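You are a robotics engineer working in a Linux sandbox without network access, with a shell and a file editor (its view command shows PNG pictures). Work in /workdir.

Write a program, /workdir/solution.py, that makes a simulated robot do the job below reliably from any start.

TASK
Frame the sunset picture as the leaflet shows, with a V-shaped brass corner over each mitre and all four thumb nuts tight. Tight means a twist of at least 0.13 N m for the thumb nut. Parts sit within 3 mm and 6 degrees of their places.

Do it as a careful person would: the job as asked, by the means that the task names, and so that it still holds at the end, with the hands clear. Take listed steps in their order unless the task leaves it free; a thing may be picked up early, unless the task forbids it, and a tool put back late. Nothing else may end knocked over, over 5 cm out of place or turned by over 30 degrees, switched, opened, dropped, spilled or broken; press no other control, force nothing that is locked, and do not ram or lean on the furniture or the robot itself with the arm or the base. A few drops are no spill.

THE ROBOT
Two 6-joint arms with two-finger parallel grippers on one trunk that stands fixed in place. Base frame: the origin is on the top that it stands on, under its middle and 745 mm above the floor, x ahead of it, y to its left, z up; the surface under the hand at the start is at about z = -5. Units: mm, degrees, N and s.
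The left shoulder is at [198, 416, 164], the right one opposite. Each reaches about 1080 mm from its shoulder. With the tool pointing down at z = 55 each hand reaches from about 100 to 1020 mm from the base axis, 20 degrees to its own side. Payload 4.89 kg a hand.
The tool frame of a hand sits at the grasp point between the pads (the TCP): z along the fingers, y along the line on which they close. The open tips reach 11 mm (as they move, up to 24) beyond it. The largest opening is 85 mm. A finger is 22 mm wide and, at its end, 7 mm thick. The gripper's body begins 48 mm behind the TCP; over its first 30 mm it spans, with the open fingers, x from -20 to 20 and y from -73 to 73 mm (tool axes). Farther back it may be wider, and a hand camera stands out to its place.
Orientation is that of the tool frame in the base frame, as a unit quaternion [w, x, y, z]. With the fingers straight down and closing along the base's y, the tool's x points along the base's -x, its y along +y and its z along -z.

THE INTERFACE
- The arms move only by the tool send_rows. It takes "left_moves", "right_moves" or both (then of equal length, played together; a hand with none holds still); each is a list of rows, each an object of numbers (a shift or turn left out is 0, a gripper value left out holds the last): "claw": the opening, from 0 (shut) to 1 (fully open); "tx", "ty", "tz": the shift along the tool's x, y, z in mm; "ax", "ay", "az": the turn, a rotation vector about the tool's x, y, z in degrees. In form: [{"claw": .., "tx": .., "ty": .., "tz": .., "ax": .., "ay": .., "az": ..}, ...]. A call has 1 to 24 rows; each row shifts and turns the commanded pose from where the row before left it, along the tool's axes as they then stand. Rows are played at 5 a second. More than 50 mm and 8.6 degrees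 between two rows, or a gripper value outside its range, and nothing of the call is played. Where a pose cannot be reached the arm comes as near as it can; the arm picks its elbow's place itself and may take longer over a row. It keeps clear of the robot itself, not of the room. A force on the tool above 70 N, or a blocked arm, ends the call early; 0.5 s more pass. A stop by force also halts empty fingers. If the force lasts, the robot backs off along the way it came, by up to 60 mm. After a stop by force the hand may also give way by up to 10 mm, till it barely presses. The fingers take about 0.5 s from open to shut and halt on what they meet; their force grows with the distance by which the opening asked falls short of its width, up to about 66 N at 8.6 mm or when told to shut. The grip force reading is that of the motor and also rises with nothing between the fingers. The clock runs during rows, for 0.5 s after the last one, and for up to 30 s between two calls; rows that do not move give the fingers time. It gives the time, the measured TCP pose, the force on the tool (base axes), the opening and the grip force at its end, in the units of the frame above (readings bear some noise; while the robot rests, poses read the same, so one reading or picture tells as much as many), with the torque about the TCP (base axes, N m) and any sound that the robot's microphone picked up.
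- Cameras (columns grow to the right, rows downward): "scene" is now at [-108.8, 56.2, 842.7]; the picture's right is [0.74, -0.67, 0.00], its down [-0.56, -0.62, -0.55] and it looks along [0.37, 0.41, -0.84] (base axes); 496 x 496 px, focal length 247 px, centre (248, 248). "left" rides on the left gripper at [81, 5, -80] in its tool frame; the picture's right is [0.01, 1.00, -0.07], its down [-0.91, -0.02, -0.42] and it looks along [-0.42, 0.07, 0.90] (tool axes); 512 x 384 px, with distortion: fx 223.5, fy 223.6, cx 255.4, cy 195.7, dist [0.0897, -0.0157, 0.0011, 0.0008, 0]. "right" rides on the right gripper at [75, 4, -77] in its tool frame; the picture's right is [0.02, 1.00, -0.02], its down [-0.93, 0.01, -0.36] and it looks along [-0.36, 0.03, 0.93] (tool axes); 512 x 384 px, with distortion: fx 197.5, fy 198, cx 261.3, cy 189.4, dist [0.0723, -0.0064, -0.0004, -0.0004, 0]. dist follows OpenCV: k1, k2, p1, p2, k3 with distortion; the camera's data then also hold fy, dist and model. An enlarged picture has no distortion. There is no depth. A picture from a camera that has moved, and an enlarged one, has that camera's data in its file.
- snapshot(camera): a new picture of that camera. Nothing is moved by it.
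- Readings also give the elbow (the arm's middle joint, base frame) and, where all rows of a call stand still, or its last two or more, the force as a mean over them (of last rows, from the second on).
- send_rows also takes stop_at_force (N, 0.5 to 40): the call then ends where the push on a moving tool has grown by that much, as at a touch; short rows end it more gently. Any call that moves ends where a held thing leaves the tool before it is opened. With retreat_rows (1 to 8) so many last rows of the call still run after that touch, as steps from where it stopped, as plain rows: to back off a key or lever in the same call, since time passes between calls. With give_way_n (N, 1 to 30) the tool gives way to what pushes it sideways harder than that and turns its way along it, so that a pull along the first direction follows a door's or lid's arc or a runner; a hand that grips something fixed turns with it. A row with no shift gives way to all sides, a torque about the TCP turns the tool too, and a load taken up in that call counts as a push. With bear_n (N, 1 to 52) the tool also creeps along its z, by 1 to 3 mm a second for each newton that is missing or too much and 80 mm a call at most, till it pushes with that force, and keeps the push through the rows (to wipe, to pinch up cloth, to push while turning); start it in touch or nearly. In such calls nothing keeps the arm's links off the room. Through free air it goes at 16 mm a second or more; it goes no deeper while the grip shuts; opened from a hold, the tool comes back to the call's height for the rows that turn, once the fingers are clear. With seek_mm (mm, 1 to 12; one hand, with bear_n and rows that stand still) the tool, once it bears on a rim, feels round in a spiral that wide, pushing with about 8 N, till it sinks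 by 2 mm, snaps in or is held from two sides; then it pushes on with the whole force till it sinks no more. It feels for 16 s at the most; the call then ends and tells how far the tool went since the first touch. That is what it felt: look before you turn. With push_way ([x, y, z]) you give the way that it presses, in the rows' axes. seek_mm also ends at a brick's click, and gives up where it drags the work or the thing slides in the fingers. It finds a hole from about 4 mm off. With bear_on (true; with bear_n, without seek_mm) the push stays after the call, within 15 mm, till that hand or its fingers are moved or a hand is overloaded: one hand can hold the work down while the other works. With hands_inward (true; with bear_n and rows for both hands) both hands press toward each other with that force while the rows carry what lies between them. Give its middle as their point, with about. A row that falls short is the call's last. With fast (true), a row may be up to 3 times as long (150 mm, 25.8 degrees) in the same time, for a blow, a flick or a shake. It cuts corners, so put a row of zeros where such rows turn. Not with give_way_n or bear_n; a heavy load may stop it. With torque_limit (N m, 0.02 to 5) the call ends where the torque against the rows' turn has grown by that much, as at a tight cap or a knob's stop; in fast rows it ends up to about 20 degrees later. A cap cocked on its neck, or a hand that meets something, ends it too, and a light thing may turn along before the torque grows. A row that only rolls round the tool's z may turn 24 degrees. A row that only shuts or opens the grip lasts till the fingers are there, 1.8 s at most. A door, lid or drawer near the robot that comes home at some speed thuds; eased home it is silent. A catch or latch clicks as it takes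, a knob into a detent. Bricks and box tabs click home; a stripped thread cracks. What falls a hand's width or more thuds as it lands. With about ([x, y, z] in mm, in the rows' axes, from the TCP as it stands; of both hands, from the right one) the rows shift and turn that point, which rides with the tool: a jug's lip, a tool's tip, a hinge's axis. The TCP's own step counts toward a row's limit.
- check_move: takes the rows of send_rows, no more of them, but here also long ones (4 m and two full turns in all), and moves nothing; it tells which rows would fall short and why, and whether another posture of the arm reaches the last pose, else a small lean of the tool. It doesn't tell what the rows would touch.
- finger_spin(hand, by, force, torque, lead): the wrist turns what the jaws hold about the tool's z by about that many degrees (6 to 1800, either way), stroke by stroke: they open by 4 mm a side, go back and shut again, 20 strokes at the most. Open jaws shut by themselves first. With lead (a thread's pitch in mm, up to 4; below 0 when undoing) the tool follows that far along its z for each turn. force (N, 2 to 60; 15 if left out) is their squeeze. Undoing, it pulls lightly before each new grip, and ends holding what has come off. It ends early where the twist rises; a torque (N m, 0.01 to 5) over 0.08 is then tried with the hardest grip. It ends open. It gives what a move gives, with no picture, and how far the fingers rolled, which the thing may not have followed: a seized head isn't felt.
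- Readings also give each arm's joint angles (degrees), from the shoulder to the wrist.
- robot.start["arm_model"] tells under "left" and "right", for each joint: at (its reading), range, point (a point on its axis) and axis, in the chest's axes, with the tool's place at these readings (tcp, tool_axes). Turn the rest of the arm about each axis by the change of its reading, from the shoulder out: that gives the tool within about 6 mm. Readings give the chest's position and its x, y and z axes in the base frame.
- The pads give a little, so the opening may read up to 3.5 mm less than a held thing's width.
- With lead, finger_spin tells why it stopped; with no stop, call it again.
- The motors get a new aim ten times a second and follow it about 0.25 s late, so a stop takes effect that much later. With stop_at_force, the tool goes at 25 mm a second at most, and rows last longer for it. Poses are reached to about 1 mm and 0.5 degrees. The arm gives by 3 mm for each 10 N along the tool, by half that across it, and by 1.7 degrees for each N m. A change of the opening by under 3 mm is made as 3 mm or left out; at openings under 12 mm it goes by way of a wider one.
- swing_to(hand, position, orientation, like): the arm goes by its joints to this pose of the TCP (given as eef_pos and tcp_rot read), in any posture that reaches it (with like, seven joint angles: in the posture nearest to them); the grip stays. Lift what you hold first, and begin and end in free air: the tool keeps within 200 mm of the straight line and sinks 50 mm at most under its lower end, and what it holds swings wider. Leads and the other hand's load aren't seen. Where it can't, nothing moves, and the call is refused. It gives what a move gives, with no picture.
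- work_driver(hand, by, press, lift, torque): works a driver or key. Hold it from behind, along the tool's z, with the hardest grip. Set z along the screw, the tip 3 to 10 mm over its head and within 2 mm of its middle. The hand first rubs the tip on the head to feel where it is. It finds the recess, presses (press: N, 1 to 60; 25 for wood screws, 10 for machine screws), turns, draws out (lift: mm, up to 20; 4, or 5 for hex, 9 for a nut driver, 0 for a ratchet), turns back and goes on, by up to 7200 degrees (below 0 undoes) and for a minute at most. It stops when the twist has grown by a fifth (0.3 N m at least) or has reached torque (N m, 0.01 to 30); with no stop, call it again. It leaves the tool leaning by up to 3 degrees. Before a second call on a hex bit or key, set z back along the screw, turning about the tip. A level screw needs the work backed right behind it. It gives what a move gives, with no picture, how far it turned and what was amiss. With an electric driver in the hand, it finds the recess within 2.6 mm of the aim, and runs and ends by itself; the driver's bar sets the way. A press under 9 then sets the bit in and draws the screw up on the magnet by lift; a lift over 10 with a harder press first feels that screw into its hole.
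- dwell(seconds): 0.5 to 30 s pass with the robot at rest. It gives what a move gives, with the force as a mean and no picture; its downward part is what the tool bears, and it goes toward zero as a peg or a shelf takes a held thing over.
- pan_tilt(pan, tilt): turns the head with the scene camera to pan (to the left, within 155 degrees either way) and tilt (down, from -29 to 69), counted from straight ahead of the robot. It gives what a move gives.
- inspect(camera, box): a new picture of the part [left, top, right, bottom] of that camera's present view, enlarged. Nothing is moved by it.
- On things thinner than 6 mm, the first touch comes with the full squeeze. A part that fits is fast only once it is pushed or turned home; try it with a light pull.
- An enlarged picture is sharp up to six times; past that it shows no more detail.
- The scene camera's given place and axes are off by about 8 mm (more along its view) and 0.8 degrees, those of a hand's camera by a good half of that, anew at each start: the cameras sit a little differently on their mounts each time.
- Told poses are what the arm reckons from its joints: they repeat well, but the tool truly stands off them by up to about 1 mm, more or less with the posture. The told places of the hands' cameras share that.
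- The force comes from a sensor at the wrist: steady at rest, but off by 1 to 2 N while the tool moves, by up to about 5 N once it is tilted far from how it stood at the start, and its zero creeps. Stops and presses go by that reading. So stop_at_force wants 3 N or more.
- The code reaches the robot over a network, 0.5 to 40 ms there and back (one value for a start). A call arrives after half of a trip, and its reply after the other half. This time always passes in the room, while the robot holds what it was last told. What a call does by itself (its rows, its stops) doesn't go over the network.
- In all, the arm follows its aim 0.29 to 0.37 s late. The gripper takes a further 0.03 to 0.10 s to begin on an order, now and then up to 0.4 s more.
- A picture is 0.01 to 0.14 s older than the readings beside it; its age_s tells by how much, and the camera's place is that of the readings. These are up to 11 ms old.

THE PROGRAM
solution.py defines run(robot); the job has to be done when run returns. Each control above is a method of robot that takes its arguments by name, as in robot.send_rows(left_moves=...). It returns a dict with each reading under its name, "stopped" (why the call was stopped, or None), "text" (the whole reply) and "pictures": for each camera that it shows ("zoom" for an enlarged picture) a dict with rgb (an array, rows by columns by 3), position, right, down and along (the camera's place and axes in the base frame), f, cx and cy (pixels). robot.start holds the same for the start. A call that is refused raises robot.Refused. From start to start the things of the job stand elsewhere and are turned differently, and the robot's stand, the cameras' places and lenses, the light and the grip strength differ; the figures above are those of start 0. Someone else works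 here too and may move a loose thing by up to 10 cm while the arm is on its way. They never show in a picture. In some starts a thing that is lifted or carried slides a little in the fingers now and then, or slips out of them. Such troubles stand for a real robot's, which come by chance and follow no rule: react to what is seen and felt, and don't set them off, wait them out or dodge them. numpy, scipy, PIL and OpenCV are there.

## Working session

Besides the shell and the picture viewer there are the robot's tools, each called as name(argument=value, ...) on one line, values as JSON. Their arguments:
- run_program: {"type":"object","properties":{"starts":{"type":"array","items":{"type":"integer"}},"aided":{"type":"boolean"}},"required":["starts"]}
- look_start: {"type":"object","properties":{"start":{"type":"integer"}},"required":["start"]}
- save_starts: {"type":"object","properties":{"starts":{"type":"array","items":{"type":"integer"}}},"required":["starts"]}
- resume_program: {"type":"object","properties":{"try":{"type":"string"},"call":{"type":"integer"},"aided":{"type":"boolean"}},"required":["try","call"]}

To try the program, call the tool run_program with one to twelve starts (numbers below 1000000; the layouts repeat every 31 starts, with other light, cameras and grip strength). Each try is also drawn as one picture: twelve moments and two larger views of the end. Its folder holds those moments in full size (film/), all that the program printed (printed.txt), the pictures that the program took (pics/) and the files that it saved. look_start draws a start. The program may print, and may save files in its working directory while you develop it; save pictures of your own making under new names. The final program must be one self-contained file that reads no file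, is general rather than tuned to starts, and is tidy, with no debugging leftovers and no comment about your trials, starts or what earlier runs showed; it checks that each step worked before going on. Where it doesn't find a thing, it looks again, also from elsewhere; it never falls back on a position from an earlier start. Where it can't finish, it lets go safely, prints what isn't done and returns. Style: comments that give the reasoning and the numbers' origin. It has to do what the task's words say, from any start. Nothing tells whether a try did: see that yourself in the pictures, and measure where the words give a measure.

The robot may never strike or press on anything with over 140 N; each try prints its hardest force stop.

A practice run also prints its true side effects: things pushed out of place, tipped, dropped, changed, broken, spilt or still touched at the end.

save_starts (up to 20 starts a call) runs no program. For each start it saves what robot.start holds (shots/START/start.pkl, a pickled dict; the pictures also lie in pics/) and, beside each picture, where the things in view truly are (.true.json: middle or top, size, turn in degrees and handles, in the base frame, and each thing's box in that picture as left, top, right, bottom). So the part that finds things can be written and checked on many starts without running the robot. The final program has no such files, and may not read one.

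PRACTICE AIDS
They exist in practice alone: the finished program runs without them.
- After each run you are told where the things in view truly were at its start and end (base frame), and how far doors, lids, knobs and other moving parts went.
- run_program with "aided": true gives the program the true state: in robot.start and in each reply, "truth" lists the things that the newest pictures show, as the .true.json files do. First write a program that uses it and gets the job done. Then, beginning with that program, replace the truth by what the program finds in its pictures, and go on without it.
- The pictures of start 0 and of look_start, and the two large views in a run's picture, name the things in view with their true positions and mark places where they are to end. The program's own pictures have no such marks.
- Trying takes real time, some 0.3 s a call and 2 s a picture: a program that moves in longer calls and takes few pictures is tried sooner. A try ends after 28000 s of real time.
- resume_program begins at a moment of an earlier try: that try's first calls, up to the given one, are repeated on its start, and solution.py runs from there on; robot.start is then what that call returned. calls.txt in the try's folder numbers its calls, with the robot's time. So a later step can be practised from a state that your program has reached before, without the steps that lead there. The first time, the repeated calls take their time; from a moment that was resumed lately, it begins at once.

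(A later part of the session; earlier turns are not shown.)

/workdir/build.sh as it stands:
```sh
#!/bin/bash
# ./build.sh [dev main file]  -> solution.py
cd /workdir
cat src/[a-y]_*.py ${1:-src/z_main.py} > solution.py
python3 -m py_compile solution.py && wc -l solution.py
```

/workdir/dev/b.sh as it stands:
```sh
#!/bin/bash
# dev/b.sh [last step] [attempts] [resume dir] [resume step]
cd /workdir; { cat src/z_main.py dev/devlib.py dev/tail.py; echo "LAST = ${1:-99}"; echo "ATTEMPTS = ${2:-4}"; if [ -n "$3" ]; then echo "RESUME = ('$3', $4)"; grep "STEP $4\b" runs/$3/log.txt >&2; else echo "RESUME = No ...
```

```bash
cd /workdir && cat src/f_find.py src/z_main.py dev/devlib.py dev/tail.py
```

```text
# ---------------------------------------------------------------------------------------------------------------------
# Finding things. Pictures are laid on a level plane at the height of a thing's top, and its shape is slid over that.

def best_first(items):
    return sorted(items, key=lambda item: -item[0])


def sample(picture, image, points):
    """An image's values at points (a two-dimensional array of them), and where these are in view."""
    pixels, depth = picture.project(points)
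    seen = (pixels >= 0).all(-1) & (pixels <= picture.size - 1).all(-1) & (depth > 20)
    return picture.colours(pixels, image), seen & (picture.colours(pixels, picture.clear) > 0)


def ground_grid(frame, xs, ys):
    """Points of a grid in a frame's x-y plane: rows go along y, columns along x."""
    return apply(frame, np.stack([*np.meshgrid(xs, ys), np.zeros((len(ys), len(xs)))], -1))


class Map:
    """Per-picture images merged on a level grid. Near and steep views count most; what no picture shows is zero.

    With `around` (mm) each value is taken against its surroundings and kept within 1, so that faint shapes count too."""

    def __init__(self, pictures, images, frame, half, step, around=None):
        self.frame, self.step = frame, step
        self.xs, self.ys = (np.arange(-h, h + 0.1, step) for h in half)
        self.points = ground_grid(frame, self.xs, self.ys)
        total = weights = np.zeros(self.points.shape[:2])
        for picture, image in zip(pictures, images):
            values, seen = sample(picture, image, self.points)
            if around:
                mean, share = (cv2.GaussianBlur(np.float32(a), (0, 0), around / step) for a in (values * seen, seen))
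                values = np.clip(values - mean / np.maximum(share, 1e-3), -1, 1)
            ray = picture.place - self.points
            weight = seen * (1000 * ray[..., 2] / np.sum(ray * ray, -1)) ** 4
            total, weights = total + weight * values, weights + weight
        self.seen = weights > 0
        self.values = np.float32(total / np.maximum(weights, 1e-12))

    def at(self, points):
        cells = np.float32((apply(inverse(self.frame), points)[None, :, :2] - [self.xs[0], self.ys[0]]) / self.step)
        return cv2.remap(self.values, cells[..., 0], cells[..., 1], cv2.INTER_LINEAR)[0]

    def slide(self, plus, minus, yaws, least):
        """(score, pose) of the best places for a pattern: the mean under its `plus` less that under its `minus` points."""
        size = int(np.linalg.norm(np.r_[plus, minus][:, :2], axis=1).max() / self.step) + 2
        best, turns = np.full(self.values.shape, -np.inf, np.float32), np.zeros(self.values.shape)
        for yaw in yaws:
            kernel = np.zeros((2 * size + 1,) * 2, np.float32)
            for points, sign in ((plus, 1), (minus, -1)):
                columns, rows = (np.round(apply(turn('z', yaw), points)[:, :2] / self.step).astype(int) + size).T
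                np.add.at(kernel, (rows, columns), sign / len(points))
            scores = cv2.filter2D(self.values, -1, kernel, borderType=cv2.BORDER_CONSTANT)
            turns[scores > best] = yaw
            best = np.maximum(best, scores)
        rows, columns = np.nonzero((best == maximum_filter(best, 1 + 2 * int(8 / self.step))) & (best > least))
        return best_first((float(best[row, column]), self.frame @ lying(self.xs[column], self.ys[row], 0, turns[row, column]))
                          for row, column in zip(rows, columns))


def best_supported(pictures, outline, poses):
    """(support, pose) for the one of these poses at which the pictures' edges run best along an outline; 1 is perfect.

    The edges are grouped by the way they face, and the weakest group counts extra: a rail's short ends then tell as much
    as its long sides do, and the end of a bar does not pass for a nut."""
    points = np.array([apply(pose, outline.points) for pose in poses])
    ahead = np.array([apply(pose, outline.points + outline.along) for pose in poses])
    total = weights = np.zeros(points.shape[:2])
    for picture in pictures:
        grain, seen = sample(picture, picture.grain, points)
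        step = picture.project(ahead)[0] - picture.project(points)[0]
        (x, y), weight = np.moveaxis(unit(step), -1, 0), seen * np.sum(step * step, -1)
        total, weights = total + weight * (grain[..., 0] * (y * y - x * x) - 2 * grain[..., 1] * x * y), weights + weight
    support = total / (weights + 0.005)
    facing = [outline.outward @ way > 0.7 for way in np.r_[np.eye(3), -np.eye(3)]]
    groups = [support[:, group].mean(1) for group in facing if group.any()]
    marks = (2 * np.mean(groups, 0) + np.min(groups, 0)) / 3
    return max(marks.max(), 0), poses[marks.argmax()]


# The leaflet tells where the wall is and which way the kit is laid out.

def leaflet_places(cell, pictures):
    """(mark, pose) of what may be the leaflet: its foot is a step from mat to white paper, with drawings behind it."""
    lights = [cv2.blur(np.log(picture.rgb.min(2) + 10), (2, 2)) for picture in pictures]  # white is bright in all colours
    along = np.arange(-190, 191, 5.0)
    foot = np.c_[0 * along, along, 0 * along]
    beyond = np.r_[foot[:12] - [0, 100, 0], foot[-12:] + [0, 100, 0]]  # the mat's own edge would go on there
    places = []
    for picture, light in zip(pictures, lights):
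        ground = Map([picture], [light], shift(650, 250, cell.table), (450, 900), 5)
        seen = cv2.erode(np.uint8(ground.seen), np.ones((5, 5)))
        ground.values = seen * np.clip((np.roll(ground.values, -1, 1) - np.roll(ground.values, 1, 1)) / 0.2, -1, 1)
        places += ground.slide(foot, np.r_[beyond, foot - [25, 0, 0]], np.arange(-50, 51, 2.0), 0.25)[:12]
    # The bottom row shows the finished frame twice, dark on white, 104 mm to either side of the middle.
    board = ground_grid(np.eye(4), np.arange(-27.5, 85, 5.0), np.arange(-300, 301, 5.0))
    up, aside = board[..., 0], board[..., 1]
    board = np.where(up[..., None] > 0, apply(turn('y', -LEAFLET_SLOPE), board), board)
    drawn = (np.abs(np.abs(aside) - 104) < 45) & (np.abs(up - 45) < 28)
    pattern = np.where(up < 0, 0.5, 1.0 - drawn)
    marks = []
    for _, pose in places:
        samples = [sample(picture, light, apply(pose, board)) for picture, light in zip(pictures, lights)]
        for slip in range(-18, 19, 2):
            within, expected = np.roll(np.abs(aside) < 195, slip, 0), np.roll(pattern, slip, 0)
            agreement = area = 0
            for values, seen in samples:
                a, b = values[seen & within], expected[seen & within]
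                if len(a) > 300 and b.std() > 0.2:
                    agreement += len(a) * np.mean((a - a.mean()) * (b - b.mean())) / (a.std() + 0.05) / b.std()
                    area += len(a)
            marks.append((agreement / max(area, within.sum()), pose @ shift(y=5.0 * slip)))
    return best_first(marks)


def fit_leaflet(pictures, pose):
    """The pose refined by the foot and the two sloping sides, half the width, and the share of the edges that show."""
    sides = polygon([(250, -210), (0, -210), (0, 210), (250, 210)], spacing=5)  # from outside: the print has edges too
    sides = sides[sides.points[:, 0] < 249].moved(turn('y', -LEAFLET_SLOPE))

    def outline_at(numbers):
        return sides.scaled(numbers[3]).moved(pose @ lying(*numbers[:2], 0, numbers[2]))

    numbers, share = fit_edges(pictures, outline_at, [0, 0, 0, 1], [15, 30, 3, 0.05], (40, 25, 14, 8, 4), tolerance=4)
    return pose @ lying(*numbers[:2], 0, numbers[2]), 210 * numbers[3], share


# The parts are told by their colour against the mat's, because the white balance differs from picture to picture.

# A tone is lightness, warmth (red against blue) and green (against both), as logarithms. For each material: the ranges
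# measured on it, widened, and the weights of the three by which it stands out from what it lies on.
TONES = {'board': (((-1.2, 0.5), (0.15, 0.9), (-0.14, 0.14)), (0, 14, 0)),
         'pine': (((-1.2, 0.6), (0.15, 1.5), (-0.14, 0.4)), (0, 14, 0)),
         'walnut': (((-1.3, 0.25), (0.1, 0.7), (-0.14, 0.02)), (0, 20, -20)),
         'brass': (((-1.2, 1.5), (0.5, 2.5), (0.09, 0.8)), (0, 0, 80)),
         'black': (((-1.6, -0.12), (-0.1, 0.2), (-0.08, 0.08)), (-16, 0, 0)),
         'cream': (((0.1, 1.0), (0.1, 0.4), (-0.05, 0.1)), (14, 0, 0))}
GLARE = ((0.4, 2.0), (0.0, 2.5), (0.0, 0.8))  # brass turns white where it mirrors a lamp
MAT = ((-0.5, 0.3), (-0.15, 0.1), (-0.05, 0.05))
KIT = (-230.0, 60.0, 380.0, 680.0)  # the area that is searched, from the leaflet's foot: its middle and half sizes
# For each kind: its material, half the width of its face, the turns to try, and the height of its origin. Those that are
# easier to tell come first.
LOOKS = {'panel': ('board', 14, np.arange(0, 180, 3.0), PANEL[2]), 'rack': ('pine', 10, np.arange(0, 180, 4.0), 0),
         'mount': ('cream', 12, np.arange(0, 180, 3.0), 11), 'spacer': ('black', 6, np.arange(0, 180, 3.0), 11),
         'long rail': ('walnut', 13, np.arange(0, 360, 4.0), 0), 'short rail': ('walnut', 13, np.arange(0, 360, 4.0), 0),
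         'corner': ('brass', 8, np.arange(0, 360, 8.0), 12), 'nut': ('brass', 7, [0], 0)}


def tones_of(cell, picture):
    """Each pixel's tone less the mat's. The mat is the bluest of what lies before the leaflet and is not dark."""
    light = np.log(picture.rgb + 6)
    tones = np.dstack([light.mean(2), light[..., 0] - light[..., 2], light[..., 1] - (light[..., 0] + light[..., 2]) / 2])
    values, seen = sample(picture, tones, ground_grid(cell.leaflet, np.arange(-420, -20, 6.0), np.arange(-450, 600, 6.0)))
    values = values[seen] if seen.sum() > 100 else tones.reshape(-1, 3)
    values = values[values[:, 0] >= np.percentile(values[:, 0], 70) - 0.6]
    return tones - np.median(values[values[:, 1] <= np.percentile(values[:, 1], 30)], axis=0)


def likeness(tones, ranges):
    """From 1 where a pixel's tone is within the ranges to 0 where it is well outside of them."""
    low, high = np.transpose(ranges)
    return np.float32(np.clip(1 - np.max(np.maximum(low - tones, tones - high) / [0.2, 0.1, 0.04], axis=2), 0, 1))


def search_area(cell, height, near):
    if near is None:
        frame, half = cell.leaflet @ shift(*KIT[:2]), KIT[2:]
    else:
        frame, half = shift(*near[:2]), (280, 280)  # a part's own size and the 100 mm that someone may move it by
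    frame[2, 3] = cell.table + height
    return frame, half


def candidates(cell, pictures, kind, near=None, outline=None):
    """(mark, pose) of the places whose shape, colour and edges fit this kind of part; the mark goes up to 1."""
    material, width, yaws, under = LOOKS[kind]
    ranges, weights = TONES[material]
    edges = Part(kind, np.eye(4), cell.scale).outline
    outline = edges[edges.wall[:, 2] <= 0] if outline is None else outline
    edges = edges[edges.wall[:, 2] < 0]
    top = edges.points[0, 2]
    frame, half = search_area(cell, under * cell.scale + top, near)
    tones = [tones_of(cell, picture) for picture in pictures]
    marked = [np.float32(tone @ weights) for tone in tones]
    alike = [likeness(tone, ranges) for tone in tones]
    if material == 'brass':
        marked = [mark + 12 * np.maximum(tone[..., 0] - GLARE[0][0], 0) for mark, tone in zip(marked, tones)]
        alike = [np.maximum(like, likeness(tone, GLARE)) for like, tone in zip(alike, tones)]
    shapes, colours = Map(pictures, marked, frame, half, 2, around=8), Map(pictures, alike, frame, half, 2)
    inner = np.concatenate([edges.points - depth * edges.outward for depth in (3, 6)])
    outer = np.concatenate([edges.points + out * edges.outward for out in (3, 6)])
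    face = edges.points - width * edges.outward
    rough = [(score / 2 * colours.at(apply(pose, face)).mean(), pose @ shift(z=-top))
             for score, pose in shapes.slide(inner, outer, yaws, 0.4)[:300] if cell.leaflet_distance(pose[:3, 3]) > 0]
    steps = np.diag([2, 1, 1, 1.5, 1.5, 0.7])[[4, 3, 5, 1, 0, 2, 4, 3, 1, 0] if kind in BAR else [5, 1, 0]]  # these may tip
    found = []
    for score, pose in best_first(rough)[:40]:
        for step in steps:
            support, pose = best_supported(pictures, outline[::2], [pose @ motion(k * step) for k in range(-4, 5)])
        found.append((score * support * trust(cell, kind, pose), pose))
    return best_first(found)


def trust(cell, kind, pose):
    """Halved each time that a closer look did not bear this place out."""
    return 0.5 ** sum(name == kind and np.linalg.norm(place - pose[:2, 3]) < 20 for name, place in cell.mistaken)


def detect(cell, pictures, kind, near=None):
    """The loose parts of this kind that the pictures show, the likeliest first. Two things cannot lie in one place."""
    known = [cell.panel, *cell.loose(*itertools.takewhile(lambda name: name != kind, LOOKS))]
    found = []
    for mark, pose in candidates(cell, pictures, kind, near):
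        part = Part(kind, pose, cell.scale)
        face = apply(pose, part.outline.points - 5 * part.outline.outward)
        if mark > 0.06 and all(np.mean(other.distance(face, axes=2) < 2) < 0.2 for other in known + found):
            found.append(part)
            log('   seen', kind, P(pose), mark) if len(found) < 6 else None
    return found


def picture_candidates(cell, pictures, near=None):
    """(mark, pose) of what may be the upright picture: a block of wood as long as the rack, with a sheet's edges above.

    The sheet hides a different part of the rack in each picture, so these are searched one by one."""
    s = cell.scale
    frame, half = search_area(cell, RACK[2] * s, near)

    def strip(xs, ys):
        return np.array([(side * x, y, 0) for x in xs for y in ys for side in (-1, 1)]) * s

    wood = strip(range(2, 46, 4), (-4, 0, 4))
    bare = np.r_[strip(range(56, 80, 4), (-4, 0, 4)), strip(range(2, 46, 8), (-30,))]
    blocks = []
    for picture in pictures:
        warm = np.float32(np.clip(tones_of(cell, picture)[..., 1] / 0.3 - 0.5, 0, 1))
        blocks += Map([picture], [warm], frame, half, 3).slide(wood, bare, range(0, 360, 5), 0.5)[:50]
    outline = polygon(rectangle(*SHEET), THICKNESS['picture'] / 2, spacing=8).scaled(s)
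    outline = outline[outline.points[:, 1] > (25 - SHEET[1]) * s]
    upright = shift(z=(SLOT_FLOOR - RACK[2] + SHEET[1]) * s) @ turn('x', 90)
    slots = [lying(x, y, 0, yaw) @ upright for x in range(-16, 17, 8) for y in range(-10, 65, 4) for yaw in (-3, 0, 3)]
    found = []
    for score, block in blocks:
        if cell.leaflet_distance(block[:3, 3]) > 20:
            support, pose = best_supported(pictures, outline, [block @ slot for slot in slots])
            for step in ((5, 0, 0, 0, 0, 0), (0, 0, 0.3, 0, 0, 0), (0, 0, 0, 0, 0.2, 0)):  # it may stand off the middle
                support, pose = best_supported(pictures, outline, [pose @ motion(k * np.array(step)) for k in range(-9, 10)])
            found.append((score * support * trust(cell, 'picture', pose), pose))
    return best_first(found)


# ---------------------------------------------------------------------------------------------------------------------
# The job

ATTEMPTS = 6
STEPS = [('finding the kit', get_ready), ('the picture', lay_sheet, 'picture'), ('the spacer', put_card, 'spacer'),
         ('the window mount', put_card, 'mount'), ('the pane', lay_sheet, 'pane'),
         *[('a long rail', put_flat, 'long rail')] * 2, *[('a short rail', put_flat, 'short rail')] * 2,
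         ('bringing the studs within reach', slide_frame),
         *[('a brass corner', put_flat, 'corner')] * 4, *[('a thumb nut', screw_on)] * 4]


def carry_out(cell, name, step, *arguments):
    """Tries a step until it works; after each failure the hand is emptied and lifted. True if it worked."""
    for cell.attempt in range(ATTEMPTS):
        try:
            step(cell, *arguments)
            print(f'Done: {name}.')
            return True
        except Trouble as trouble:
            print(f'Trouble with {name}: {trouble}.')
        for _ in range(2):  # the part may slip while it is being put back
            try:
                let_go(cell, cell.working)
                break
            except Trouble as trouble:
                print(f'Trouble letting go: {trouble}.')
    return False


def run(robot):
    cell = Cell(robot)
    for index, step in enumerate(STEPS):
        if not carry_out(cell, *step):
            print('Not done: ' + ', '.join(name for name, *_ in STEPS[index:]) + '.')
            break
    carry_out(cell, 'taking the hands clear', lambda cell: cell.park(cell.working))

import pickle, os, time, traceback, builtins
np.set_printoptions(suppress=True, precision=2, linewidth=200)
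CALLS = [0]; TRUTH = {}; DEBUG = []; START = [None]; NOW = [0]; LOG = []; T0 = time.time()
def log(*a):
    LOG.append(' '.join([f'[{CALLS[0]} {NOW[0]:.0f}s]'] + [str(round(float(x), 2) if isinstance(x, (float, np.floating)) else x) for x in a]))
    if LOGFILE: open('log.txt', 'a').write(LOG[-1] + '\n')
LOGFILE = False
_call = Cell.call
def call(self, name, **kw):
    CALLS[0] += 1
    r = _call(self, name, **kw); NOW[0] = r.get('time', NOW[0])
    if r.get('truth'): TRUTH['now'] = r['truth']
    for line in r.get('text', '').split('\n'):
        if any(w in line.lower() for w in ('sound', 'heard', 'left the', 'slid', 'short', 'thud', 'crack', 'click')): log('   TEXT', line[:200])
    return r
Cell.call = call
def P(pose): return np.r_[pose[:3, 3], yaw_of(pose), tilt_of(pose)].round(1)
def save(cell, name):
    part = lambda p: {k: v for k, v in p.__dict__.items() if not k.startswith('nominal')}
    state = dict(cell={k: v for k, v in cell.__dict__.items() if k not in ('parts', 'left', 'right', 'panel', 'robot', 'working', 'readings')}, parts=[part(p) for p in cell.parts], panel=part(cell.panel) if cell.panel else None,
                 readings={k: v for k, v in cell.readings.items() if k not in ('pictures', 'truth')}, working=cell.working.name,
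                 arms={a.name: {k: v for k, v in a.__dict__.items() if k not in ('cell', 'chain')} for a in (cell.left, cell.right)}, calls=CALLS[0], start=START[0])
    pickle.dump(state, open(f'state_{name}.pkl', 'wb'))
def load(robot, path):
    state = pickle.load(open(path, 'rb'))
    class Fake: start = state['start']
    cell = Cell(Fake); cell.robot = robot; START[0] = state['start']
    cell.__dict__.update(state['cell']); cell.readings.update(state['readings']); cell.readings.update(robot and robot.start or {}); cell.working = getattr(cell, state['working'])
    def part(d):
        p = Part(d['kind'], d['pose'], d['scale']); p.__dict__.update(d); return p
    cell.parts = [part(d) for d in state['parts']]; cell.panel = part(state['panel']) if state['panel'] else None
    for a in (cell.left, cell.right): a.__dict__.update(state['arms'][a.name])
    CALLS[0] = state['calls']
    return cell
NAMES = {'frame back panel': 'panel', 'sunset picture': 'picture', 'black spacer': 'spacer', 'cream window mount': 'mount', 'clear pane': 'pane',
         'long frame rail': 'long rail', 'short frame rail': 'short rail', 'brass corner': 'corner', 'thumb nut': 'nut'}
def truth_pose(t, s):
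    k = NAMES[t['name']]; T = lying(*t['centre'], t['yaw'])
    if k == 'panel': return T @ shift(z=(13 - 24.25) * s)
    if k in ('picture', 'pane') and t['tilt'] > 45: return T @ turn('x', 90) @ shift(z=-1.5 * s)
    if k in THICKNESS: return T @ shift(z=-THICKNESS[k] / 2 * s)
    if k in RAIL_HALF: return T @ turn('z', 180) @ shift(0, -3 * s, -11 * s)
    if k == 'corner': return T @ turn('z', 180) @ shift(17.5 * s, 17.5 * s, -2 * s)
    return T @ shift(z=-6.75 * s)
def from_truth(cell, things):
    s = [t for t in things if t['name'] == 'frame back panel'][0]['size'][0] / 238
    cell.scale = s
    for t in things:
        if t['name'] in NAMES:
            p = Part(NAMES[t['name']], truth_pose(t, s), s)
            if p.kind == 'panel': cell.panel = p
            else: cell.parts.append(p)
        if t['name'] == 'framing leaflet': cell.leaflet = lying(*t['centre'][:2], t['foot_top_z'][0], t['yaw'] + 90) @ shift(-t['size'][1] / 2)
FITS = []; PICS = []
def pack(p): return dict({k: v for k, v in p.__dict__.items() if k not in ('clear', 'grain')}, rgb=cv2.imencode('.jpg', p.rgb.astype(np.uint8), [cv2.IMWRITE_JPEG_QUALITY, 97, cv2.IMWRITE_JPEG_SAMPLING_FACTOR, cv2.IMWRITE_JPEG_SAMPLING_FACTOR_444])[1])
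def unpack(d):
    p = Picture.__new__(Picture); p.__dict__.update(d); p.rgb = cv2.imdecode(d['rgb'], 1).astype(np.float32); return p
_fit_pose = fit_pose
def fit_pose(pictures, outline, pose, spread, reaches=(4, 2, 1), frame=None, hidden=(), tolerance=0.7):
    r = _fit_pose(pictures, outline, pose, spread, reaches, frame, hidden, tolerance)
    if LOGFILE: FITS.append(dict(call=CALLS[0], pictures=[pack(p) for p in pictures], outline=outline.columns(), pose=pose, spread=spread, reaches=reaches, frame=frame, hidden=hidden, tolerance=tolerance, result=r))
    return r
_init = Picture.__init__
def init(self, *a, **k):
    _init(self, *a, **k); self.call = CALLS[0]; self.truth = TRUTH.get('now')
    if LOGFILE: PICS.append(self)
Picture.__init__ = init
def dump():
    pickle.dump(dict(fits=FITS, debug=DEBUG), open('fits.pkl', 'wb')); pickle.dump([pack(p) for p in PICS], open('pics.pkl', 'wb'))

def print(text):
    log(text)
    if not text.startswith('Done'): builtins.print(f'[{CALLS[0]}]', text[:150], flush=True)
def run(robot):
    global LOGFILE
    LOGFILE = True; index = -1
    try:
        if RESUME: cell = load(robot, f'/workdir/runs/{RESUME[0]}/state_{RESUME[1]}.pkl')
        else: cell = Cell(robot); START[0] = dict(robot.start, pictures={k: dict(v, rgb=None) for k, v in robot.start['pictures'].items()})
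        for index, step in list(enumerate(STEPS))[RESUME[1] if RESUME else 0:LAST]:
            save(cell, index); log('STEP', index, step[0])
            if not carry_out(cell, *step): print(f'NOT DONE from step {index}'); break
        else: save(cell, index + 1); log('STEP', index + 1)
        if cell.panel: cell.attempt = 0; cell.view(cell.working, cell.panel.pose[:3, 3], 230); log('final panel', P(cell.panel.pose), cell.scale)
        carry_out(cell, 'taking the hands clear', lambda cell: cell.park(cell.working))
    except Exception: builtins.print(traceback.format_exc()[-700:])
    builtins.print(f'end step {index} sim {NOW[0]:.0f} real {time.time() - T0:.0f}')
    dump()
```

```bash
cd /workdir && cat src/h_sheets.py src/i_flat.py
```

```text
# ---------------------------------------------------------------------------------------------------------------------
# Taking up, pressing home and letting go

def take_up(cell, arm, part, width, opening):
    """Shuts the fingers on a part and lifts it. The pads give by up to 3.5 mm; empty fingers get where they are told."""
    def holds():
        return max(opening + 1.2, width - 3.5) < arm.opening < width + 2.5

    arm.grip(opening)
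    log('grip', part.kind, arm.opening, width)
    if not holds():
        raise Trouble(f'the fingers missed the {part.kind}')
    arm.source, arm.load = arm.aim, apply(inverse(arm.aim) @ part.pose, part.hull())
    cell.parts.remove(part)
    arm.rise(40)
    if not holds():
        raise Trouble(f'the {part.kind} slipped from the fingers')


def ease_home(arm, height, force, radii, slack):
    """Wiggles in growing circles until the tool is within `slack` of this height. True if it gets there."""
    for radius in radii:
        arm.wiggle(radius, force)
        log('wiggle', radius, arm.pose[2, 3] - height, arm.force)
        if arm.pose[2, 3] < height + slack:
            return True
    return False


def note_seated(cell, part, seat):
    part.seat, part.pose = seat, cell.panel.pose @ seat
    cell.parts.append(part)


def check_sheet(cell, arm, part, places):
    """Feels with shut fingers, at the first of these places that is in reach, that a sheet lies flat between the pins.

    One that hangs on a pin's tip is rubbed about until it drops: the pads hold it better than the pin does."""
    top = THICKNESS[part.kind] * part.scale
    tools = [part.pose @ lying(*place, top + tip_reach(0), yaw) @ DOWN for place in places for yaw in (0, 90, 180, 270)]
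    tools.sort(key=lambda tool: apart(tool, arm.aim)[1] > 100)
    for tool in itertools.islice((tool for tool in tools if cell.ease(arm, [tool, shift(z=50) @ tool]) > 3), 1):
        cell.travel(arm, shift(z=36) @ tool, opening=0)
        arm.lower(shift(z=-5) @ tool, force=3)
        height = arm.pose[2, 3] - tool[2, 3]
        log('touch', part.kind, height)
        flat = height < 2 or ease_home(arm, tool[2, 3], 5, (0.5, 2.5, 4.5, 7, 10), 2)
        arm.rise(40)
        if not flat:
            raise Trouble(f'the {part.kind} does not lie flat')


def let_go(cell, arm):
    """Puts what the hand still holds back where it was taken, or else straight down, and lifts the hand clear."""
    arm.play([arm.aim] * 2)
    if len(arm.load) and arm.reading('grip_force') > 5 and arm.opening > 1.2:
        try:
            cell.travel(arm, shift(z=25) @ arm.source)
        except NoWay:
            print('There is no way back, so the part is set down here.')
        arm.lower(cell.raised(arm, shift(z=-500) @ arm.aim, -3))
    arm.load = NOTHING
    if cell.raised(arm, arm.aim, 230)[2, 3] > arm.aim[2, 3]:
        arm.grip(min(85, arm.opening + 10))
        arm.rise(60)


# ---------------------------------------------------------------------------------------------------------------------
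# Picture and pane. They stand upright and can only be held by their top edge, but the gripper is too thick to lay them
# flat. So the foot is set down against the far pins, and the sheet is let down leaning on the lower finger.

SLANT = 55.0  # degrees from the level; the wrist then stays well over the table
BITE = 18.0  # of the fingers over the top edge
OVERHANG = 58.0  # of the sheet's end toward the camera, which stands 75 to 81 out and so sees the foot's corner


def edge_grip(part, end, overhang=OVERHANG):
    """The tool's pose on a sheet's top (+y) edge, near its +x or -x end."""
    a, b = np.array(SHEET) * part.scale
    thickness = THICKNESS[part.kind] * part.scale
    return (shift(end * (a - overhang), b - BITE + tip_reach(thickness), thickness / 2)
            @ turn('x', 90) @ turn('z', 90 - 90 * end))


def turned_over(part):
    return part.pose @ shift(z=THICKNESS[part.kind] * part.scale) @ turn('y', 180)


def tipped(part, place, angle, gap):
    """A sheet's pose when it is tipped up about its -y edge, that edge being `gap` short of its place."""
    b = SHEET[1] * part.scale
    return place @ shift(y=gap - b) @ turn('x', angle) @ shift(y=b)


def look_at_picture(cell, arm):
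    """Finds the picture anew from either side, and which side is printed: the back is of one plain tone."""
    if not cell.loose('picture'):
        take_stock(cell, survey(cell))
    part = cell.loose('picture')[0]
    top, yaw, pictures = apply(part.pose, [0, SHEET[1], 0]), yaw_of(part.pose), []
    for side in (-1, 1):
        yaws = sorted(yaw + np.array([0, 180]), key=lambda each: -np.cos(np.radians(each - yaw_of(arm.aim @ DOWN))))
        pictures += cell.view(arm, top + side * 85 * part.pose[:3, 2], 210,
                              directions_of([*yaws, yaw + 90 * side, yaw - 90 * side], (10, -10, 30, -30)))
    found = picture_candidates(cell, pictures, top)
    if not found or found[0][0] < 0.3 * trust(cell, 'picture', found[0][1]):
        raise cell.forget(part, 'is not where it seemed to be')
    log('picture', P(found[0][1]), found[0][0])
    note_picture(cell, found[0][1])
    part, printed = cell.loose('picture')[0], 0
    inside = ground_grid(part.pose, np.arange(-70, 71, 5.0), np.arange(-45, 46, 5.0))
    for picture in pictures:
        tones, seen = sample(picture, tones_of(cell, picture), inside)
        if seen.any():  # the warmth scatters by 0.25 or more over the sunset, by under 0.05 over the back
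            printed += apply(inverse(part.pose), picture.place)[2] * seen.mean() * (tones[seen, 1].std() - 0.13)
    log('printed', printed)
    if printed < 0:
        part.pose = turned_over(part)
    return part


def look_at_pane(cell, arm):
    """The pane is found by the rack, which shows through it: it stands in the slot in which the picture did not."""
    s = cell.scale
    pictures = cell.view(arm, np.r_[cell.slot[:2], cell.table], 360)
    found = [(mark, pose) for mark, pose in candidates(cell, pictures, 'rack', cell.slot)
             if np.linalg.norm(pose[:2, 3] - cell.slot[:2]) < 90]
    if not found or found[0][0] < 0.08:
        raise Trouble('the rack is not in sight')
    log('rack', P(found[0][1]), found[0][0])
    slots = [found[0][1] @ shift(0, (side * SLOT_GAP + THICKNESS['pane']) / 2 * s, (SLOT_FLOOR + SHEET[1]) * s) @ turn('x', 90)
             for side in (-1, 1)]
    part = Part('pane', max(slots, key=lambda pose: np.linalg.norm(pose[:3, 3] - cell.slot)), s)
    cell.parts = [other for other in cell.parts if other.kind != 'pane'] + [part]
    return part


def plan_sheet(cell, arm, part):
    """The side of the sheet that goes up, the end at which to hold it, and the way round in which to lay it."""
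    plans = []
    sides = [part.pose] + [turned_over(part)] * (part.kind == 'pane')
    for pose, end, seat in itertools.product(sides, (1, -1), seats_of(part.kind, part.scale)[0]):
        grip, place = edge_grip(part, end), cell.panel.pose @ seat
        laying = [tipped(part, place, angle, 3) @ grip for angle in (90, 70, SLANT)]
        laying.append(shift(*(apply(place, [0, SHEET[1] * part.scale, 0]) - apply(laying[-1], [0, 0, 24]))) @ laying[-1])
        laying = [shift(z=45) @ laying[0] @ shift(x=-35), *laying, laying[-1] @ shift(z=-50)]
        eases = cell.ease(arm, [shift(z=BITE + 25) @ pose @ grip]), cell.ease(arm, laying)
        plans.append((min(eases) + 0.01 * sum(eases), pose, end, seat))
    log('plans', [round(plan[0]) for plan in plans])
    plans = [plan for plan in best_first(plans) if plan[0] > 0]
    if not plans:
        raise Trouble(f'the {part.kind} cannot be brought to the panel')
    return plans[cell.attempt % len(plans)][1:]


def foot_corner(picture, tool, part):
    """How far from the tool's axis the held sheet's foot ends, or None if that doesn't show.

    The camera sees the sheet edge-on, as a wedge whose tip is this corner; the background there has to be plain."""
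    depth = tip_reach(3) - BITE + 2 * SHEET[1] * part.scale
    xs, ys = OVERHANG + np.arange(-26, 22, 0.25), np.arange(-3, 3.1, 0.25)
    strips = cv2.blur(picture.colours(picture.project(ground_grid(tool @ shift(z=depth), xs, ys))[0]), (1, 9))[4:-4]
    DEBUG.append(strips)
    slope = 4 * np.linalg.norm(gaussian_filter1d(strips, 2, axis=1, order=1), axis=2).max(0)  # grey levels a mm
    peaks = np.flatnonzero((slope == maximum_filter(slope, 9)) & (slope > max(8, 0.4 * slope.max())))
    log('peaks', xs[peaks], slope[peaks], np.median(slope), slope.max())
    return xs[peaks[-1]] if len(peaks) else None


def let_down(arm, part, place):
    """Opens the fingers and lowers the leaning sheet on the lower one, which then draws out from under it."""
    length, thickness = 2 * SHEET[1] * part.scale, THICKNESS[part.kind] * part.scale
    opening = 38.0  # the upper finger then clears the sheet when it lies flat
    way, normal = (apply(turn('x', angle), [0, 1, 0]) for angle in (SLANT, SLANT + 90))
    start = arm.aim

    def tool_at(angle, gap, bite):
        edge = apply(tipped(part, np.eye(4), angle, gap), [0, length / 2, 0])
        pose = inverse(place) @ start
        pose[1:3, 3] = (edge + (tip_reach(opening) - bite) * way + opening / 2 * normal)[1:]
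        return place @ pose

    arm.load = NOTHING
    arm.play([start] * 3, opening)
    first = SLANT - np.degrees((opening - thickness) / 2 / length)
    # The foot slides on to the far pins as the sheet comes down; the near edge passes the pins' tips at 10 degrees.
    arm.play([tool_at(angle, thickness * np.sin(np.radians(angle)), np.interp(angle, (7, 20, first), (6, 12, BITE - 2)))
              for angle in np.r_[np.linspace(first, 16, 9)[1:], 13, 11, 9, 7]])
    arm.lower(tool_at(2, 0, 5), force=3)
    arm.play([shift(*(out * place[:3, 1] + [0, 0, 1])) @ arm.aim for out in range(0, 11, 2)])
    arm.line(arm.aim @ shift(z=-50))


def lay_sheet(cell, kind):
    arm, s = cell.left, cell.scale  # the rack stands at the kit's left end
    cell.change_to(arm)
    if not cell.seated(kind):
        part = look_at_picture(cell, arm) if kind == 'picture' else look_at_pane(cell, arm)
        part.pose, end, seat = plan_sheet(cell, arm, part)
        grip = edge_grip(part, end)
        cell.travel(arm, shift(z=BITE + 25) @ part.pose @ grip, opening=30)
        if arm.lower(part.pose @ grip, force=5, step=5):
            raise Trouble(f'the fingers met something over the {kind}')
        take_up(cell, arm, part, THICKNESS[kind] * s, 0)

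        # Held here, the foot's corner shows against the plain panel, or the plain bar of the mount.
        for _ in range(2):
            cell.travel(arm, shift(z=45) @ tipped(part, cell.panel.pose @ seat, 90, 13.5 * s) @ grip @ shift(x=-35))
            picture = cell.look(arm)
            if measure_panel(cell, [picture], cell.panel.pose, (5, 3, 1.5)):
                break
            find_panel_again(cell, arm)
        else:
            raise Trouble('the back panel cannot be measured')
        corner = apply(arm.pose @ inverse(grip), [end * SHEET[0] * s, -SHEET[1] * s, 0])
        overhang = foot_corner(cell.enlarge(arm, picture, corner, 25), arm.pose, part)
        grip, place = edge_grip(part, end, overhang or OVERHANG), cell.panel.pose @ seat

        gap = THICKNESS[kind] * s * np.sin(np.radians(SLANT)) + 1
        goal = tipped(part, place, SLANT, gap) @ grip
        arm.play([shift(z=45) @ tipped(part, place, angle, gap + 25) @ grip for angle in np.linspace(90, SLANT, 7)[1:]])
        arm.settle(goal @ shift(z=-45))
        arm.lower(goal @ shift(z=4), force=3)
        short = -(inverse(goal) @ arm.pose)[2, 3]
        log('foot short', short)
        if short > 8:
            raise Trouble(f'the foot of the {kind} met something')
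        let_down(arm, part, place)
        note_seated(cell, part, seat)
    check_sheet(cell, arm, cell.seated(kind)[0], [(0, 30), (0, -30), (50, 0), (-50, 0)])


# ---------------------------------------------------------------------------------------------------------------------
# The parts that lie flat: they are taken from above and lowered straight onto their seats

HOVER = 55.0  # a carried part's underside over the panel, clear of the studs
ENGAGED = 6.2  # a nut's height over its seat when its thread meets the stud's; on top of the stud it is 9.5


def grip_width(part):
    return {**BAR, 'corner': 2 * LEG_HALF, 'nut': 2 * NUT_RADIUS}.get(part.kind, RAIL_OUT + RAIL_IN) * part.scale


def grips_of(part, lean):
    """The tool's poses on a part, each with a cost. Near a base or the leaflet the tool has to lean; it does so about
    the line on which the fingers close, and by 30 degrees at most toward the camera, which would get too low."""
    s, kind, width = part.scale, part.kind, grip_width(part)
    if kind in BAR:  # across a side, best the middle of a long one; the tips reach a little under it
        low, (a, b) = {'spacer': -1.0, 'mount': -2.0}[kind], np.array(SHEET) * s - width / 2
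        places = [(turn('z', yaw) @ shift(x, b), abs(x) / 20) for yaw in (0, 180) for x in (0, -30, 30)]
        places += [(turn('z', yaw) @ shift(y=a), 3) for yaw in (90, 270)]
    elif kind in RAIL_HALF:  # by its lip, so that the inner finger stays over the pane
        low = (RAIL_HEIGHT - RAIL_LIP) * s + 1.5
        places = [(shift(x, (RAIL_OUT - RAIL_IN) / 2 * s), abs(x) / 5) for x in (0, -20, 20)]
    elif kind == 'corner':  # across a leg
        low, out = -0.3, LEG_HALF * s + 17 + abs(lean) / 10
        places = [(lying(-out, 0, 0, 180), 0), (lying(0, -out, 0, 270), 0)]
    else:
        low, places = 3.5, [(turn('z', yaw), 0) for yaw in range(0, 180, 45)]
    grips = []
    for (place, cost), yaw, angle in itertools.product(places, (0, 180), {lean, -lean} - {-45}):
        sin, cos = np.sin(np.radians(angle)), np.cos(np.radians(angle))  # the 22 mm wide tips then hold with a corner
        tips = shift(-11 * cos * angle / 45, 0, low + 11 * abs(sin)) @ turn('y', angle)
        hidden = 3 * (kind == 'corner' and yaw == 180)  # the knee then lies behind the fingers, for the camera
        grips.append((place @ turn('z', yaw) @ tips @ shift(z=tip_reach(width)) @ DOWN, cost + hidden + lean / 3))
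    return grips


def hand_room(cell, part, tool):
    """How near the opened fingers (22 mm wide, 7 mm thick at the end, then spreading) and the camera get to other parts."""
    opening = grip_width(part) + 10
    profile = [(0, 0), (7, 0), (9, 10), (12, 22), (16, 36), (28, 48), (38, 62)]
    fingers = [(x, side * (opening / 2 + out), tip_reach(opening) - up)
               for x in (-11, -4, 4, 11) for side in (-1, 1) for out, up in profile]
    points = apply(tool, np.r_[fingers, box_corners((60, -34, -124), (108, 39, -76))])
    return min(other.distance(points).min() for other in [cell.panel, *cell.parts] if other is not part)


def plan_flat(cell, part):
    """The arm, grip and seat for a part, chosen so that the others of its kind can also get to a seat.

    Room beyond 12 mm earns nothing, so a plain grip by the arm that is at work wins wherever it will do."""
    seats = cell.free_seats(part.kind)
    parts = [part, *(other for other in cell.loose(part.kind) if other is not part)][:len(seats)]
    best = {}
    for lean in (0, 15, 30, 45):
        for arm in (cell.left, cell.right):
            putting = {}  # a round nut gives the same few tool poses again and again

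            def put_ease(seat):
                tool = cell.panel.pose @ seat @ grip
                key = (tool.round(1) + 0).tobytes()
                if key not in putting:
                    putting[key] = cell.ease(arm, [tool, shift(z=45) @ tool], apply(inverse(grip), part.hull()))
                return putting[key]

            for grip, cost in grips_of(part, lean):
                cost += 2 * (arm is not cell.working) + 2 * (not arm.calibrated)
                for i, each in enumerate(parts):
                    tool = each.pose @ grip
                    take = min(cell.ease(arm, [tool, shift(z=70) @ tool]), 4 * hand_room(cell, each, tool))
                    for j, turns in enumerate(seats if take > 0 else []):
                        seat = max(turns, key=put_ease)
                        mark = min(take, put_ease(seat), 12) + 0.01 * (take + put_ease(seat)) - cost
                        if put_ease(seat) > 0 and mark > best.get((i, j), [-99])[0]:
                            best[i, j] = mark, arm, grip, seat
        orders = [order for order in itertools.permutations(range(len(seats)), len(parts)) if (0, order[0]) in best]
        marks = {order: [best.get(pair, [-50])[0] for pair in enumerate(order)] for order in orders}
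        order = max(orders, key=lambda order: sum(marks[order]), default=None)
        if order and min(marks[order]) > 12 - (lean + 15) / 3:  # more lean could not do better
            break
    if not order:
        raise cell.forget(part, 'cannot be brought to a seat')
    log('plan', part.kind, best[0, order[0]][1].name, 'lean', round(tilt_of(best[0, order[0]][2])), np.array(marks[order]))
    return best[0, order[0]][1:]


def call_in(cell, arm):
    cell.change_to(arm)
    if not arm.calibrated:
        calibrate(cell, arm)


def measure_part(cell, arm, part, pictures, spread, reaches):
    """Refines a lying part's pose from pictures, the last one just taken. Returns the share of its edges that fit."""
    if part.kind in ('corner', 'nut'):
        pictures = [cell.enlarge(arm, pictures[-1], part.bodies(), 10)]
    tip = spread if part.kind in BAR and len(pictures) > 1 else 1e-3  # these lie on bars, and may have tipped off one
    pose, share = fit_pose(pictures, part.outline, part.pose,
                           (spread, spread, tip, tip, tip, 1e-3 if part.kind == 'nut' else spread), reaches)
    log('measure', part.kind, six_of(inverse(part.pose) @ pose), share)
    part.pose = pose
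    return share


def look_closely(cell, arm, part):
    """Finds a part anew from straight above; someone may have moved it since it was last seen."""
    for _ in range(3):
        pictures = []
        for aside in (-45, 45) if part.kind in BAR else (0,):
            pictures += cell.view(arm, part.centre + aside * part.pose[:3, 0], 240)
        found = detect(cell, pictures, part.kind, part.centre)[:len(cell.free_seats(part.kind))]
        if not found:
            break
        seen = min(found, key=lambda other: np.linalg.norm(other.centre - part.centre))
        moved = np.linalg.norm(seen.centre - part.centre) > 20
        if moved:
            cell.mistaken.append((part.kind, part.pose[:2, 3]))
        stale = [part] + [other for other in cell.loose(part.kind) if np.linalg.norm(other.centre - seen.centre) < 15]
        cell.parts, part = [seen] + [other for other in cell.parts if other not in stale], seen
        if not moved:
            if measure_part(cell, arm, part, pictures, 4, (8, 5, 3, 1.5) if part.kind in BAR else (4, 2.5, 1.5)) > 0.5:
                return part
            break
    raise cell.forget(part, 'is not where it seemed to be')


def take_flat(cell, arm, part, grip):
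    """Takes a part after a last look from just above it. Returns the grip as it came out."""
    width = grip_width(part)
    above, opening = {'corner': (25, 85), 'nut': (35, 50)}.get(part.kind, (50, width + 30))
    cell.travel(arm, shift(z=above) @ part.pose @ grip, opening)
    if measure_part(cell, arm, part, [cell.look(arm)], 2, (3, 1.5, 1)) < 0.5:
        raise Trouble(f'the {part.kind} has moved')
    tool = part.pose @ grip
    arm.line(shift(z=16) @ tool, opening=width + 10)
    if arm.lower(tool, step=4):
        if arm.pose[2, 3] > tool[2, 3] + 2.5:
            raise Trouble(f'the fingers met something beside the {part.kind}')
        arm.line(shift(z=0.3) @ arm.aim)
    grip = grip @ shift(*(inverse(tool) @ arm.pose)[:3, 3] * [1, 0, 1])  # the fingers centre the part
    take_up(cell, arm, part, width, width - 4 if part.kind in BAR else 0)  # card gets a light grip, of about 25 N
    return grip


def from_tool(arm, picture):
    """The picture with its camera placed in the tool's frame, in which a held part stands still."""
    picture, back = copy.copy(picture), inverse(arm.pose)
    picture.pose, picture.hidden = back @ picture.pose, [apply(back, body) for body in picture.hidden]
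    return picture


def aim_flat(cell, arm, part, grip, seat):
    """Carries a part over its seat, measuring the panel on the way and then the part in the fingers. Returns the grip."""
    def look():
        part.pose = arm.pose @ inverse(grip)
        picture = cell.look(arm)
        close = cell.enlarge(arm, picture, part.bodies(), 8) if part.kind in ('corner', 'nut') else picture
        return picture, from_tool(arm, close)

    # The hand first stops where its camera looks at the middle of the panel, and so sees edges all round.
    hover = shift(z=HOVER * cell.scale - seat[2, 3]) @ seat @ grip
    camera = (hover @ arm.mount)[:3, 3]
    sight = (camera - hover[:3, 2] * camera[2] / hover[2, 2])[:2]
    inward = np.clip(sight, (-65, -40), (65, 40)) - sight
    for _ in range(2):
        stops = [cell.panel.pose @ shift(*share * inward) @ hover for share in (1, 0.7, 0.4, 0)]
        cell.travel(arm, next((stop for stop in stops if cell.ease(arm, [stop], arm.load) > 8), stops[-1]))
        picture, first = look()
        if measure_panel(cell, [picture], cell.panel.pose, (4, 2, 1), part.bodies()):
            break
        find_panel_again(cell, arm)
    else:
        raise Trouble('the back panel cannot be measured')
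    cell.travel(arm, cell.panel.pose @ hover)
    # The pads fix the part across them, but it may have slid or turned along them; thin card may also droop.
    fingers = shift(z=tip_reach(arm.opening) - 3)
    turns = (1e-3,) * 3 if part.kind == 'nut' else (1.0 if part.kind in BAR else 0.1, 0.15, 0.15)
    outline = part.outline if part.kind == 'nut' else part.outline.solid()
    pose, share = fit_pose([first, look()[1]], outline, inverse(grip), (0.5, 0.3, 0.2, *turns), (2.5, 1.5, 1), frame=fingers)
    log('in hand', six_of(inverse(fingers) @ pose @ grip @ fingers), share)
    if share < 0.5:
        raise Trouble(f'the {part.kind} has shifted in the fingers')
    return inverse(pose)


def set_in(cell, arm, part, grip, seat):
    """Lowers a part onto its pins or its stud, and lets go once it is all the way down."""
    s, place = cell.scale, cell.panel.pose @ seat
    goal = shift(z=ENGAGED * s * (part.kind == 'nut')) @ place @ grip
    if part.kind in RAIL_HALF:
        # A rail goes down 7 mm outside its place and then in between its neighbours, before the pins reach its holes.
        out = 7 * place[:3, 1]
        arm.line(shift(*out + [0, 0, (STUD[2] + 3) * s]) @ goal)
        if not arm.lower(shift(*out + [0, 0, 16.5 * s]) @ goal):
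            arm.play([shift(*share * out + [0, 0, 16.5 * s]) @ goal for share in (0.7, 0.4, 0.2, 0, 0)])
    else:
        arm.settle(shift(z=(STUD[2] + 3) * s - seat[2, 3]) @ place @ grip)
    arm.lower(shift(z=-2) @ goal, step=2.5)
    log('short', arm.pose[2, 3] - goal[2, 3], arm.force)
    # Heights are known to about 1 mm, and whatever hangs on a pin or a stud is 3 mm too high at the least.
    force = 4 if part.kind in (*BAR, 'nut') else 9
    if arm.pose[2, 3] > goal[2, 3] + 0.8 and not ease_home(arm, goal[2, 3], force, (0.4, 1.2, 2.2, 3.2), 1.8):
        raise Trouble(f'the {part.kind} does not go down')
    arm.load = NOTHING
    arm.grip(grip_width(part) + 8)
    note_seated(cell, part, seat)
    arm.rise(35)


def put_flat(cell, kind):
    if not cell.loose(kind):
        take_stock(cell, survey(cell))
    if not cell.loose(kind):
        raise Trouble(f'no {kind} is in sight')
    part = cell.loose(kind)[0]
    call_in(cell, plan_flat(cell, part)[0])
    part = look_closely(cell, cell.working, part)
    arm, grip, seat = plan_flat(cell, part)
    call_in(cell, arm)
    grip = take_flat(cell, arm, part, grip)
    grip = aim_flat(cell, arm, part, grip, seat)
    set_in(cell, arm, part, grip, seat)


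def put_card(cell, kind):
    """Spacer or mount. The side that was held went down by feel; the far one could still hang on a pin."""
    if not cell.seated(kind):
        put_flat(cell, kind)
    arm, part = cell.working, cell.seated(kind)[0]
    a, b = (np.array(SHEET) - BAR[kind] / 2) * cell.scale
    hand = apply(inverse(part.pose), arm.pose[:3, 3])[:2]
    check_sheet(cell, arm, part, sorted([(0, b), (0, -b), (a, 0), (-a, 0)], key=lambda place: hand @ place))
```

```bash
cd /workdir && cat src/j_nuts.py
```

```text
# ---------------------------------------------------------------------------------------------------------------------
# Tightening the nuts

TIGHT = 0.24  # the mean twist that is aimed at: well over the 0.13 asked, well under the 0.45 that turns the whole frame


def over_stud(cell, place):
    """The tool on a stud's axis. With the tips 3.5 mm over the brass, the pads cover the nut on its whole way down."""
    return shift(*place[:3, 3]) @ shift(z=3.5 + tip_reach(2 * NUT_RADIUS * cell.scale)) @ DOWN


def stroke_range(cell, arm, tool, room=3):
    """The widest range of the last joint in which the hand can turn about the tool's axis, or None if that is small."""
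    joints = arm.chain.solve(lying(*tool[:3, 3], cell.heading(arm, tool[:3, 3])) @ DOWN)
    if joints is None or 3 * arm.chain.slack(joints) < room:
        return None
    runs = [[]]
    for angle in range(-165, 166, 15):
        joints[5] = arm.chain.roll_sign * angle
        if cell.clearance(arm, joints, parked=True) > room + 5:
            runs[-1].append(angle)
        else:
            runs.append([])
    run = max(runs, key=len)
    return (run[0], run[-1]) if len(run) > 7 else None


def twist(arm, room):
    """Turns on with the hardest grip, 2 degrees at a time. True once the nut is tight, False if it still runs freely.

    Under that grip single readings scatter by 0.1 N m, so only means count. Should the frame start to turn along before
    TIGHT is reached, a longer mean that is still well over 0.13 will do."""
    zero, twists = arm.torque[2], []
    arm.grip(0)
    for _ in range(int(room / 2)):
        arm.play([arm.aim @ turn('z', 2)] * 2)
        twists.append(arm.torque[2] - zero)
        if len(twists) >= 6 and np.mean(twists[-6:]) > TIGHT or len(twists) >= 16 and np.mean(twists[-16:]) > 0.18:
            log('twists', np.array(twists))
            return True
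        if len(twists) >= 16 and np.mean(twists[-8:]) < 0.04:
            break
    log('twists', np.array(twists))
    return False


def tighten(cell, nut):
    """Runs a nut down in strokes with a light grip, and then tightens it. It has about 8 turns to go."""
    width, tool = grip_width(nut), over_stud(cell, nut.pose)
    ranges = [(arm, stroke_range(cell, arm, tool)) for arm in (cell.working, cell.other(cell.working))]
    arm, span = next((pair for pair in ranges if pair[1]), (None, None))
    if arm is None:
        raise Trouble('neither hand can turn this nut')
    call_in(cell, arm)
    joints = arm.chain.solve(lying(*tool[:3, 3], cell.heading(arm, tool[:3, 3])) @ DOWN)
    joints[5] = arm.chain.roll_sign * np.clip(arm.chain.roll_sign * arm.joints[5], *span)
    tool = arm.chain.forward(joints)
    cell.travel(arm, shift(z=30) @ tool, opening=width + 10)
    if arm.lower(tool, step=4) and arm.pose[2, 3] > tool[2, 3] + 2:
        raise Trouble('the fingers met something beside the nut')
    turned = 0
    while turned < 12 * 360 and not nut.tight:
        arm.roll(span[0], advance=round(arm.aim[2, 3] - tool[2, 3], 1))
        arm.grip(width - 2.5)
        if abs(arm.opening - width) > 1.7:
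            raise cell.forget(nut, 'has left its stud')
        stiff = arm.roll(span[1], advance=1.2, torque_limit=0.08)  # the advance presses the nut into its thread
        turned += arm.chain.roll_sign * arm.joints[5] - span[0]
        log('stroke', round(turned), stiff, arm.opening, arm.force, arm.torque[2])
        arm.grip(width + 8)
        if stiff:
            arm.roll(span[0], advance=round(arm.aim[2, 3] - tool[2, 3], 1))
            nut.tight = twist(arm, min(span[1] - span[0], 120))
            turned += arm.chain.roll_sign * arm.joints[5] - span[0]
            arm.grip(width + 8)
    arm.rise(45)
    if not nut.tight:
        raise Trouble('the nut does not get tight')


def slide_frame(cell):
    """Slides the frame by one of its rails, if a stud stands so close to a base that no hand can turn a nut on it."""
    studs = [turns[0] for turns in cell.free_seats('nut')]

    @functools.lru_cache(maxsize=None)
    def workable(x, y, z, room):
        return any(stroke_range(cell, arm, over_stud(cell, shift(x, y, z)), room) for arm in (cell.left, cell.right))

    def all_workable(pose, room, grid):
        return all(workable(*np.round((pose @ stud)[:2, 3] / grid) * grid, round((pose @ stud)[2, 3]), room) for stud in studs)

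    if all_workable(cell.panel.pose, 6, 1):
        return
    pictures = find_panel_again(cell, cell.working)
    start = cell.panel.pose
    mat = Map(pictures, [likeness(tones_of(cell, picture), MAT) for picture in pictures], *search_area(cell, 0, start[:3, 3]), 4)
    things = mat.points[(mat.values < 0.5) & (cell.panel.distance(mat.points, axes=2) > 15)]
    moves = []
    for x, y, yaw in itertools.product(range(-140, 141, 10), range(-140, 141, 10), range(-24, 25, 8)):
        moves.append((np.hypot(x, y) + abs(yaw), start @ lying(x, y, 0, yaw)))
    plans = []
    for cost, goal in sorted(moves, key=lambda move: move[0]):
        if plans and cost > -best_first(plans)[0][0]:
            break
        if all_workable(goal, 14, 5):
            swept = np.min([Part('panel', between(start, goal, share), cell.scale).distance(things, axes=2)
                            for share in (0.25, 0.5, 0.75, 1)], axis=0)
            for arm, rail in itertools.product((cell.working, cell.other(cell.working)), cell.seated(*RAIL_HALF)):
                for grip, extra in grips_of(rail, 0)[:2]:
                    if cell.ease(arm, [pose @ rail.seat @ grip for pose in (shift(z=40) @ start, start, goal)]) > 8:
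                        extra += 20 * (arm is not cell.working) + 2 * (rail.kind == 'short rail')
                        plans.append((-cost - extra - 2 * np.sum(swept < 10), arm, rail, grip, goal))
    if not plans:
        raise Trouble('there is no place for the frame at which all its nuts can be turned')
    _, arm, rail, grip, goal = best_first(plans)[0]
    log('slide', best_first(plans)[0][0], arm.name, rail.kind, six_of(inverse(start) @ goal))
    call_in(cell, arm)
    hold, width = rail.seat @ grip, grip_width(rail)
    cell.travel(arm, shift(z=25) @ start @ hold, opening=width + 10)
    if arm.lower(start @ hold) and arm.pose[2, 3] > (start @ hold)[2, 3] + 2.5:
        raise Trouble('the fingers met something beside the rail')
    arm.grip(0)
    hold, count = inverse(start) @ arm.aim, int(max(apart(start, goal)[0] / 4, apart(start, goal)[1] / 2)) + 1
    arm.play([between(start, goal, (i + 1) / count) @ hold for i in range(count)], stop_at_force=25)
    log('slid', arm.force, arm.torque)
    cell.set_panel(lying(*(arm.pose @ inverse(hold))[:2, 3], start[2, 3], yaw_of(arm.pose @ inverse(hold))))
    arm.grip(width + 8)
    arm.rise(40)
    find_panel_again(cell, arm)
    if not all_workable(cell.panel.pose, 6, 1):
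        raise Trouble('the frame did not slide far enough')


def screw_on(cell):
    if all(nut.tight for nut in cell.seated('nut')):
        slide_frame(cell)
        put_flat(cell, 'nut')
    tighten(cell, cell.seated('nut')[-1])
```

```bash
cd /workdir && dev/b.sh 99 2 && ls runs | tail -3
```

```text
2064 solution.py
026_start72
026_start73
027_start12
```

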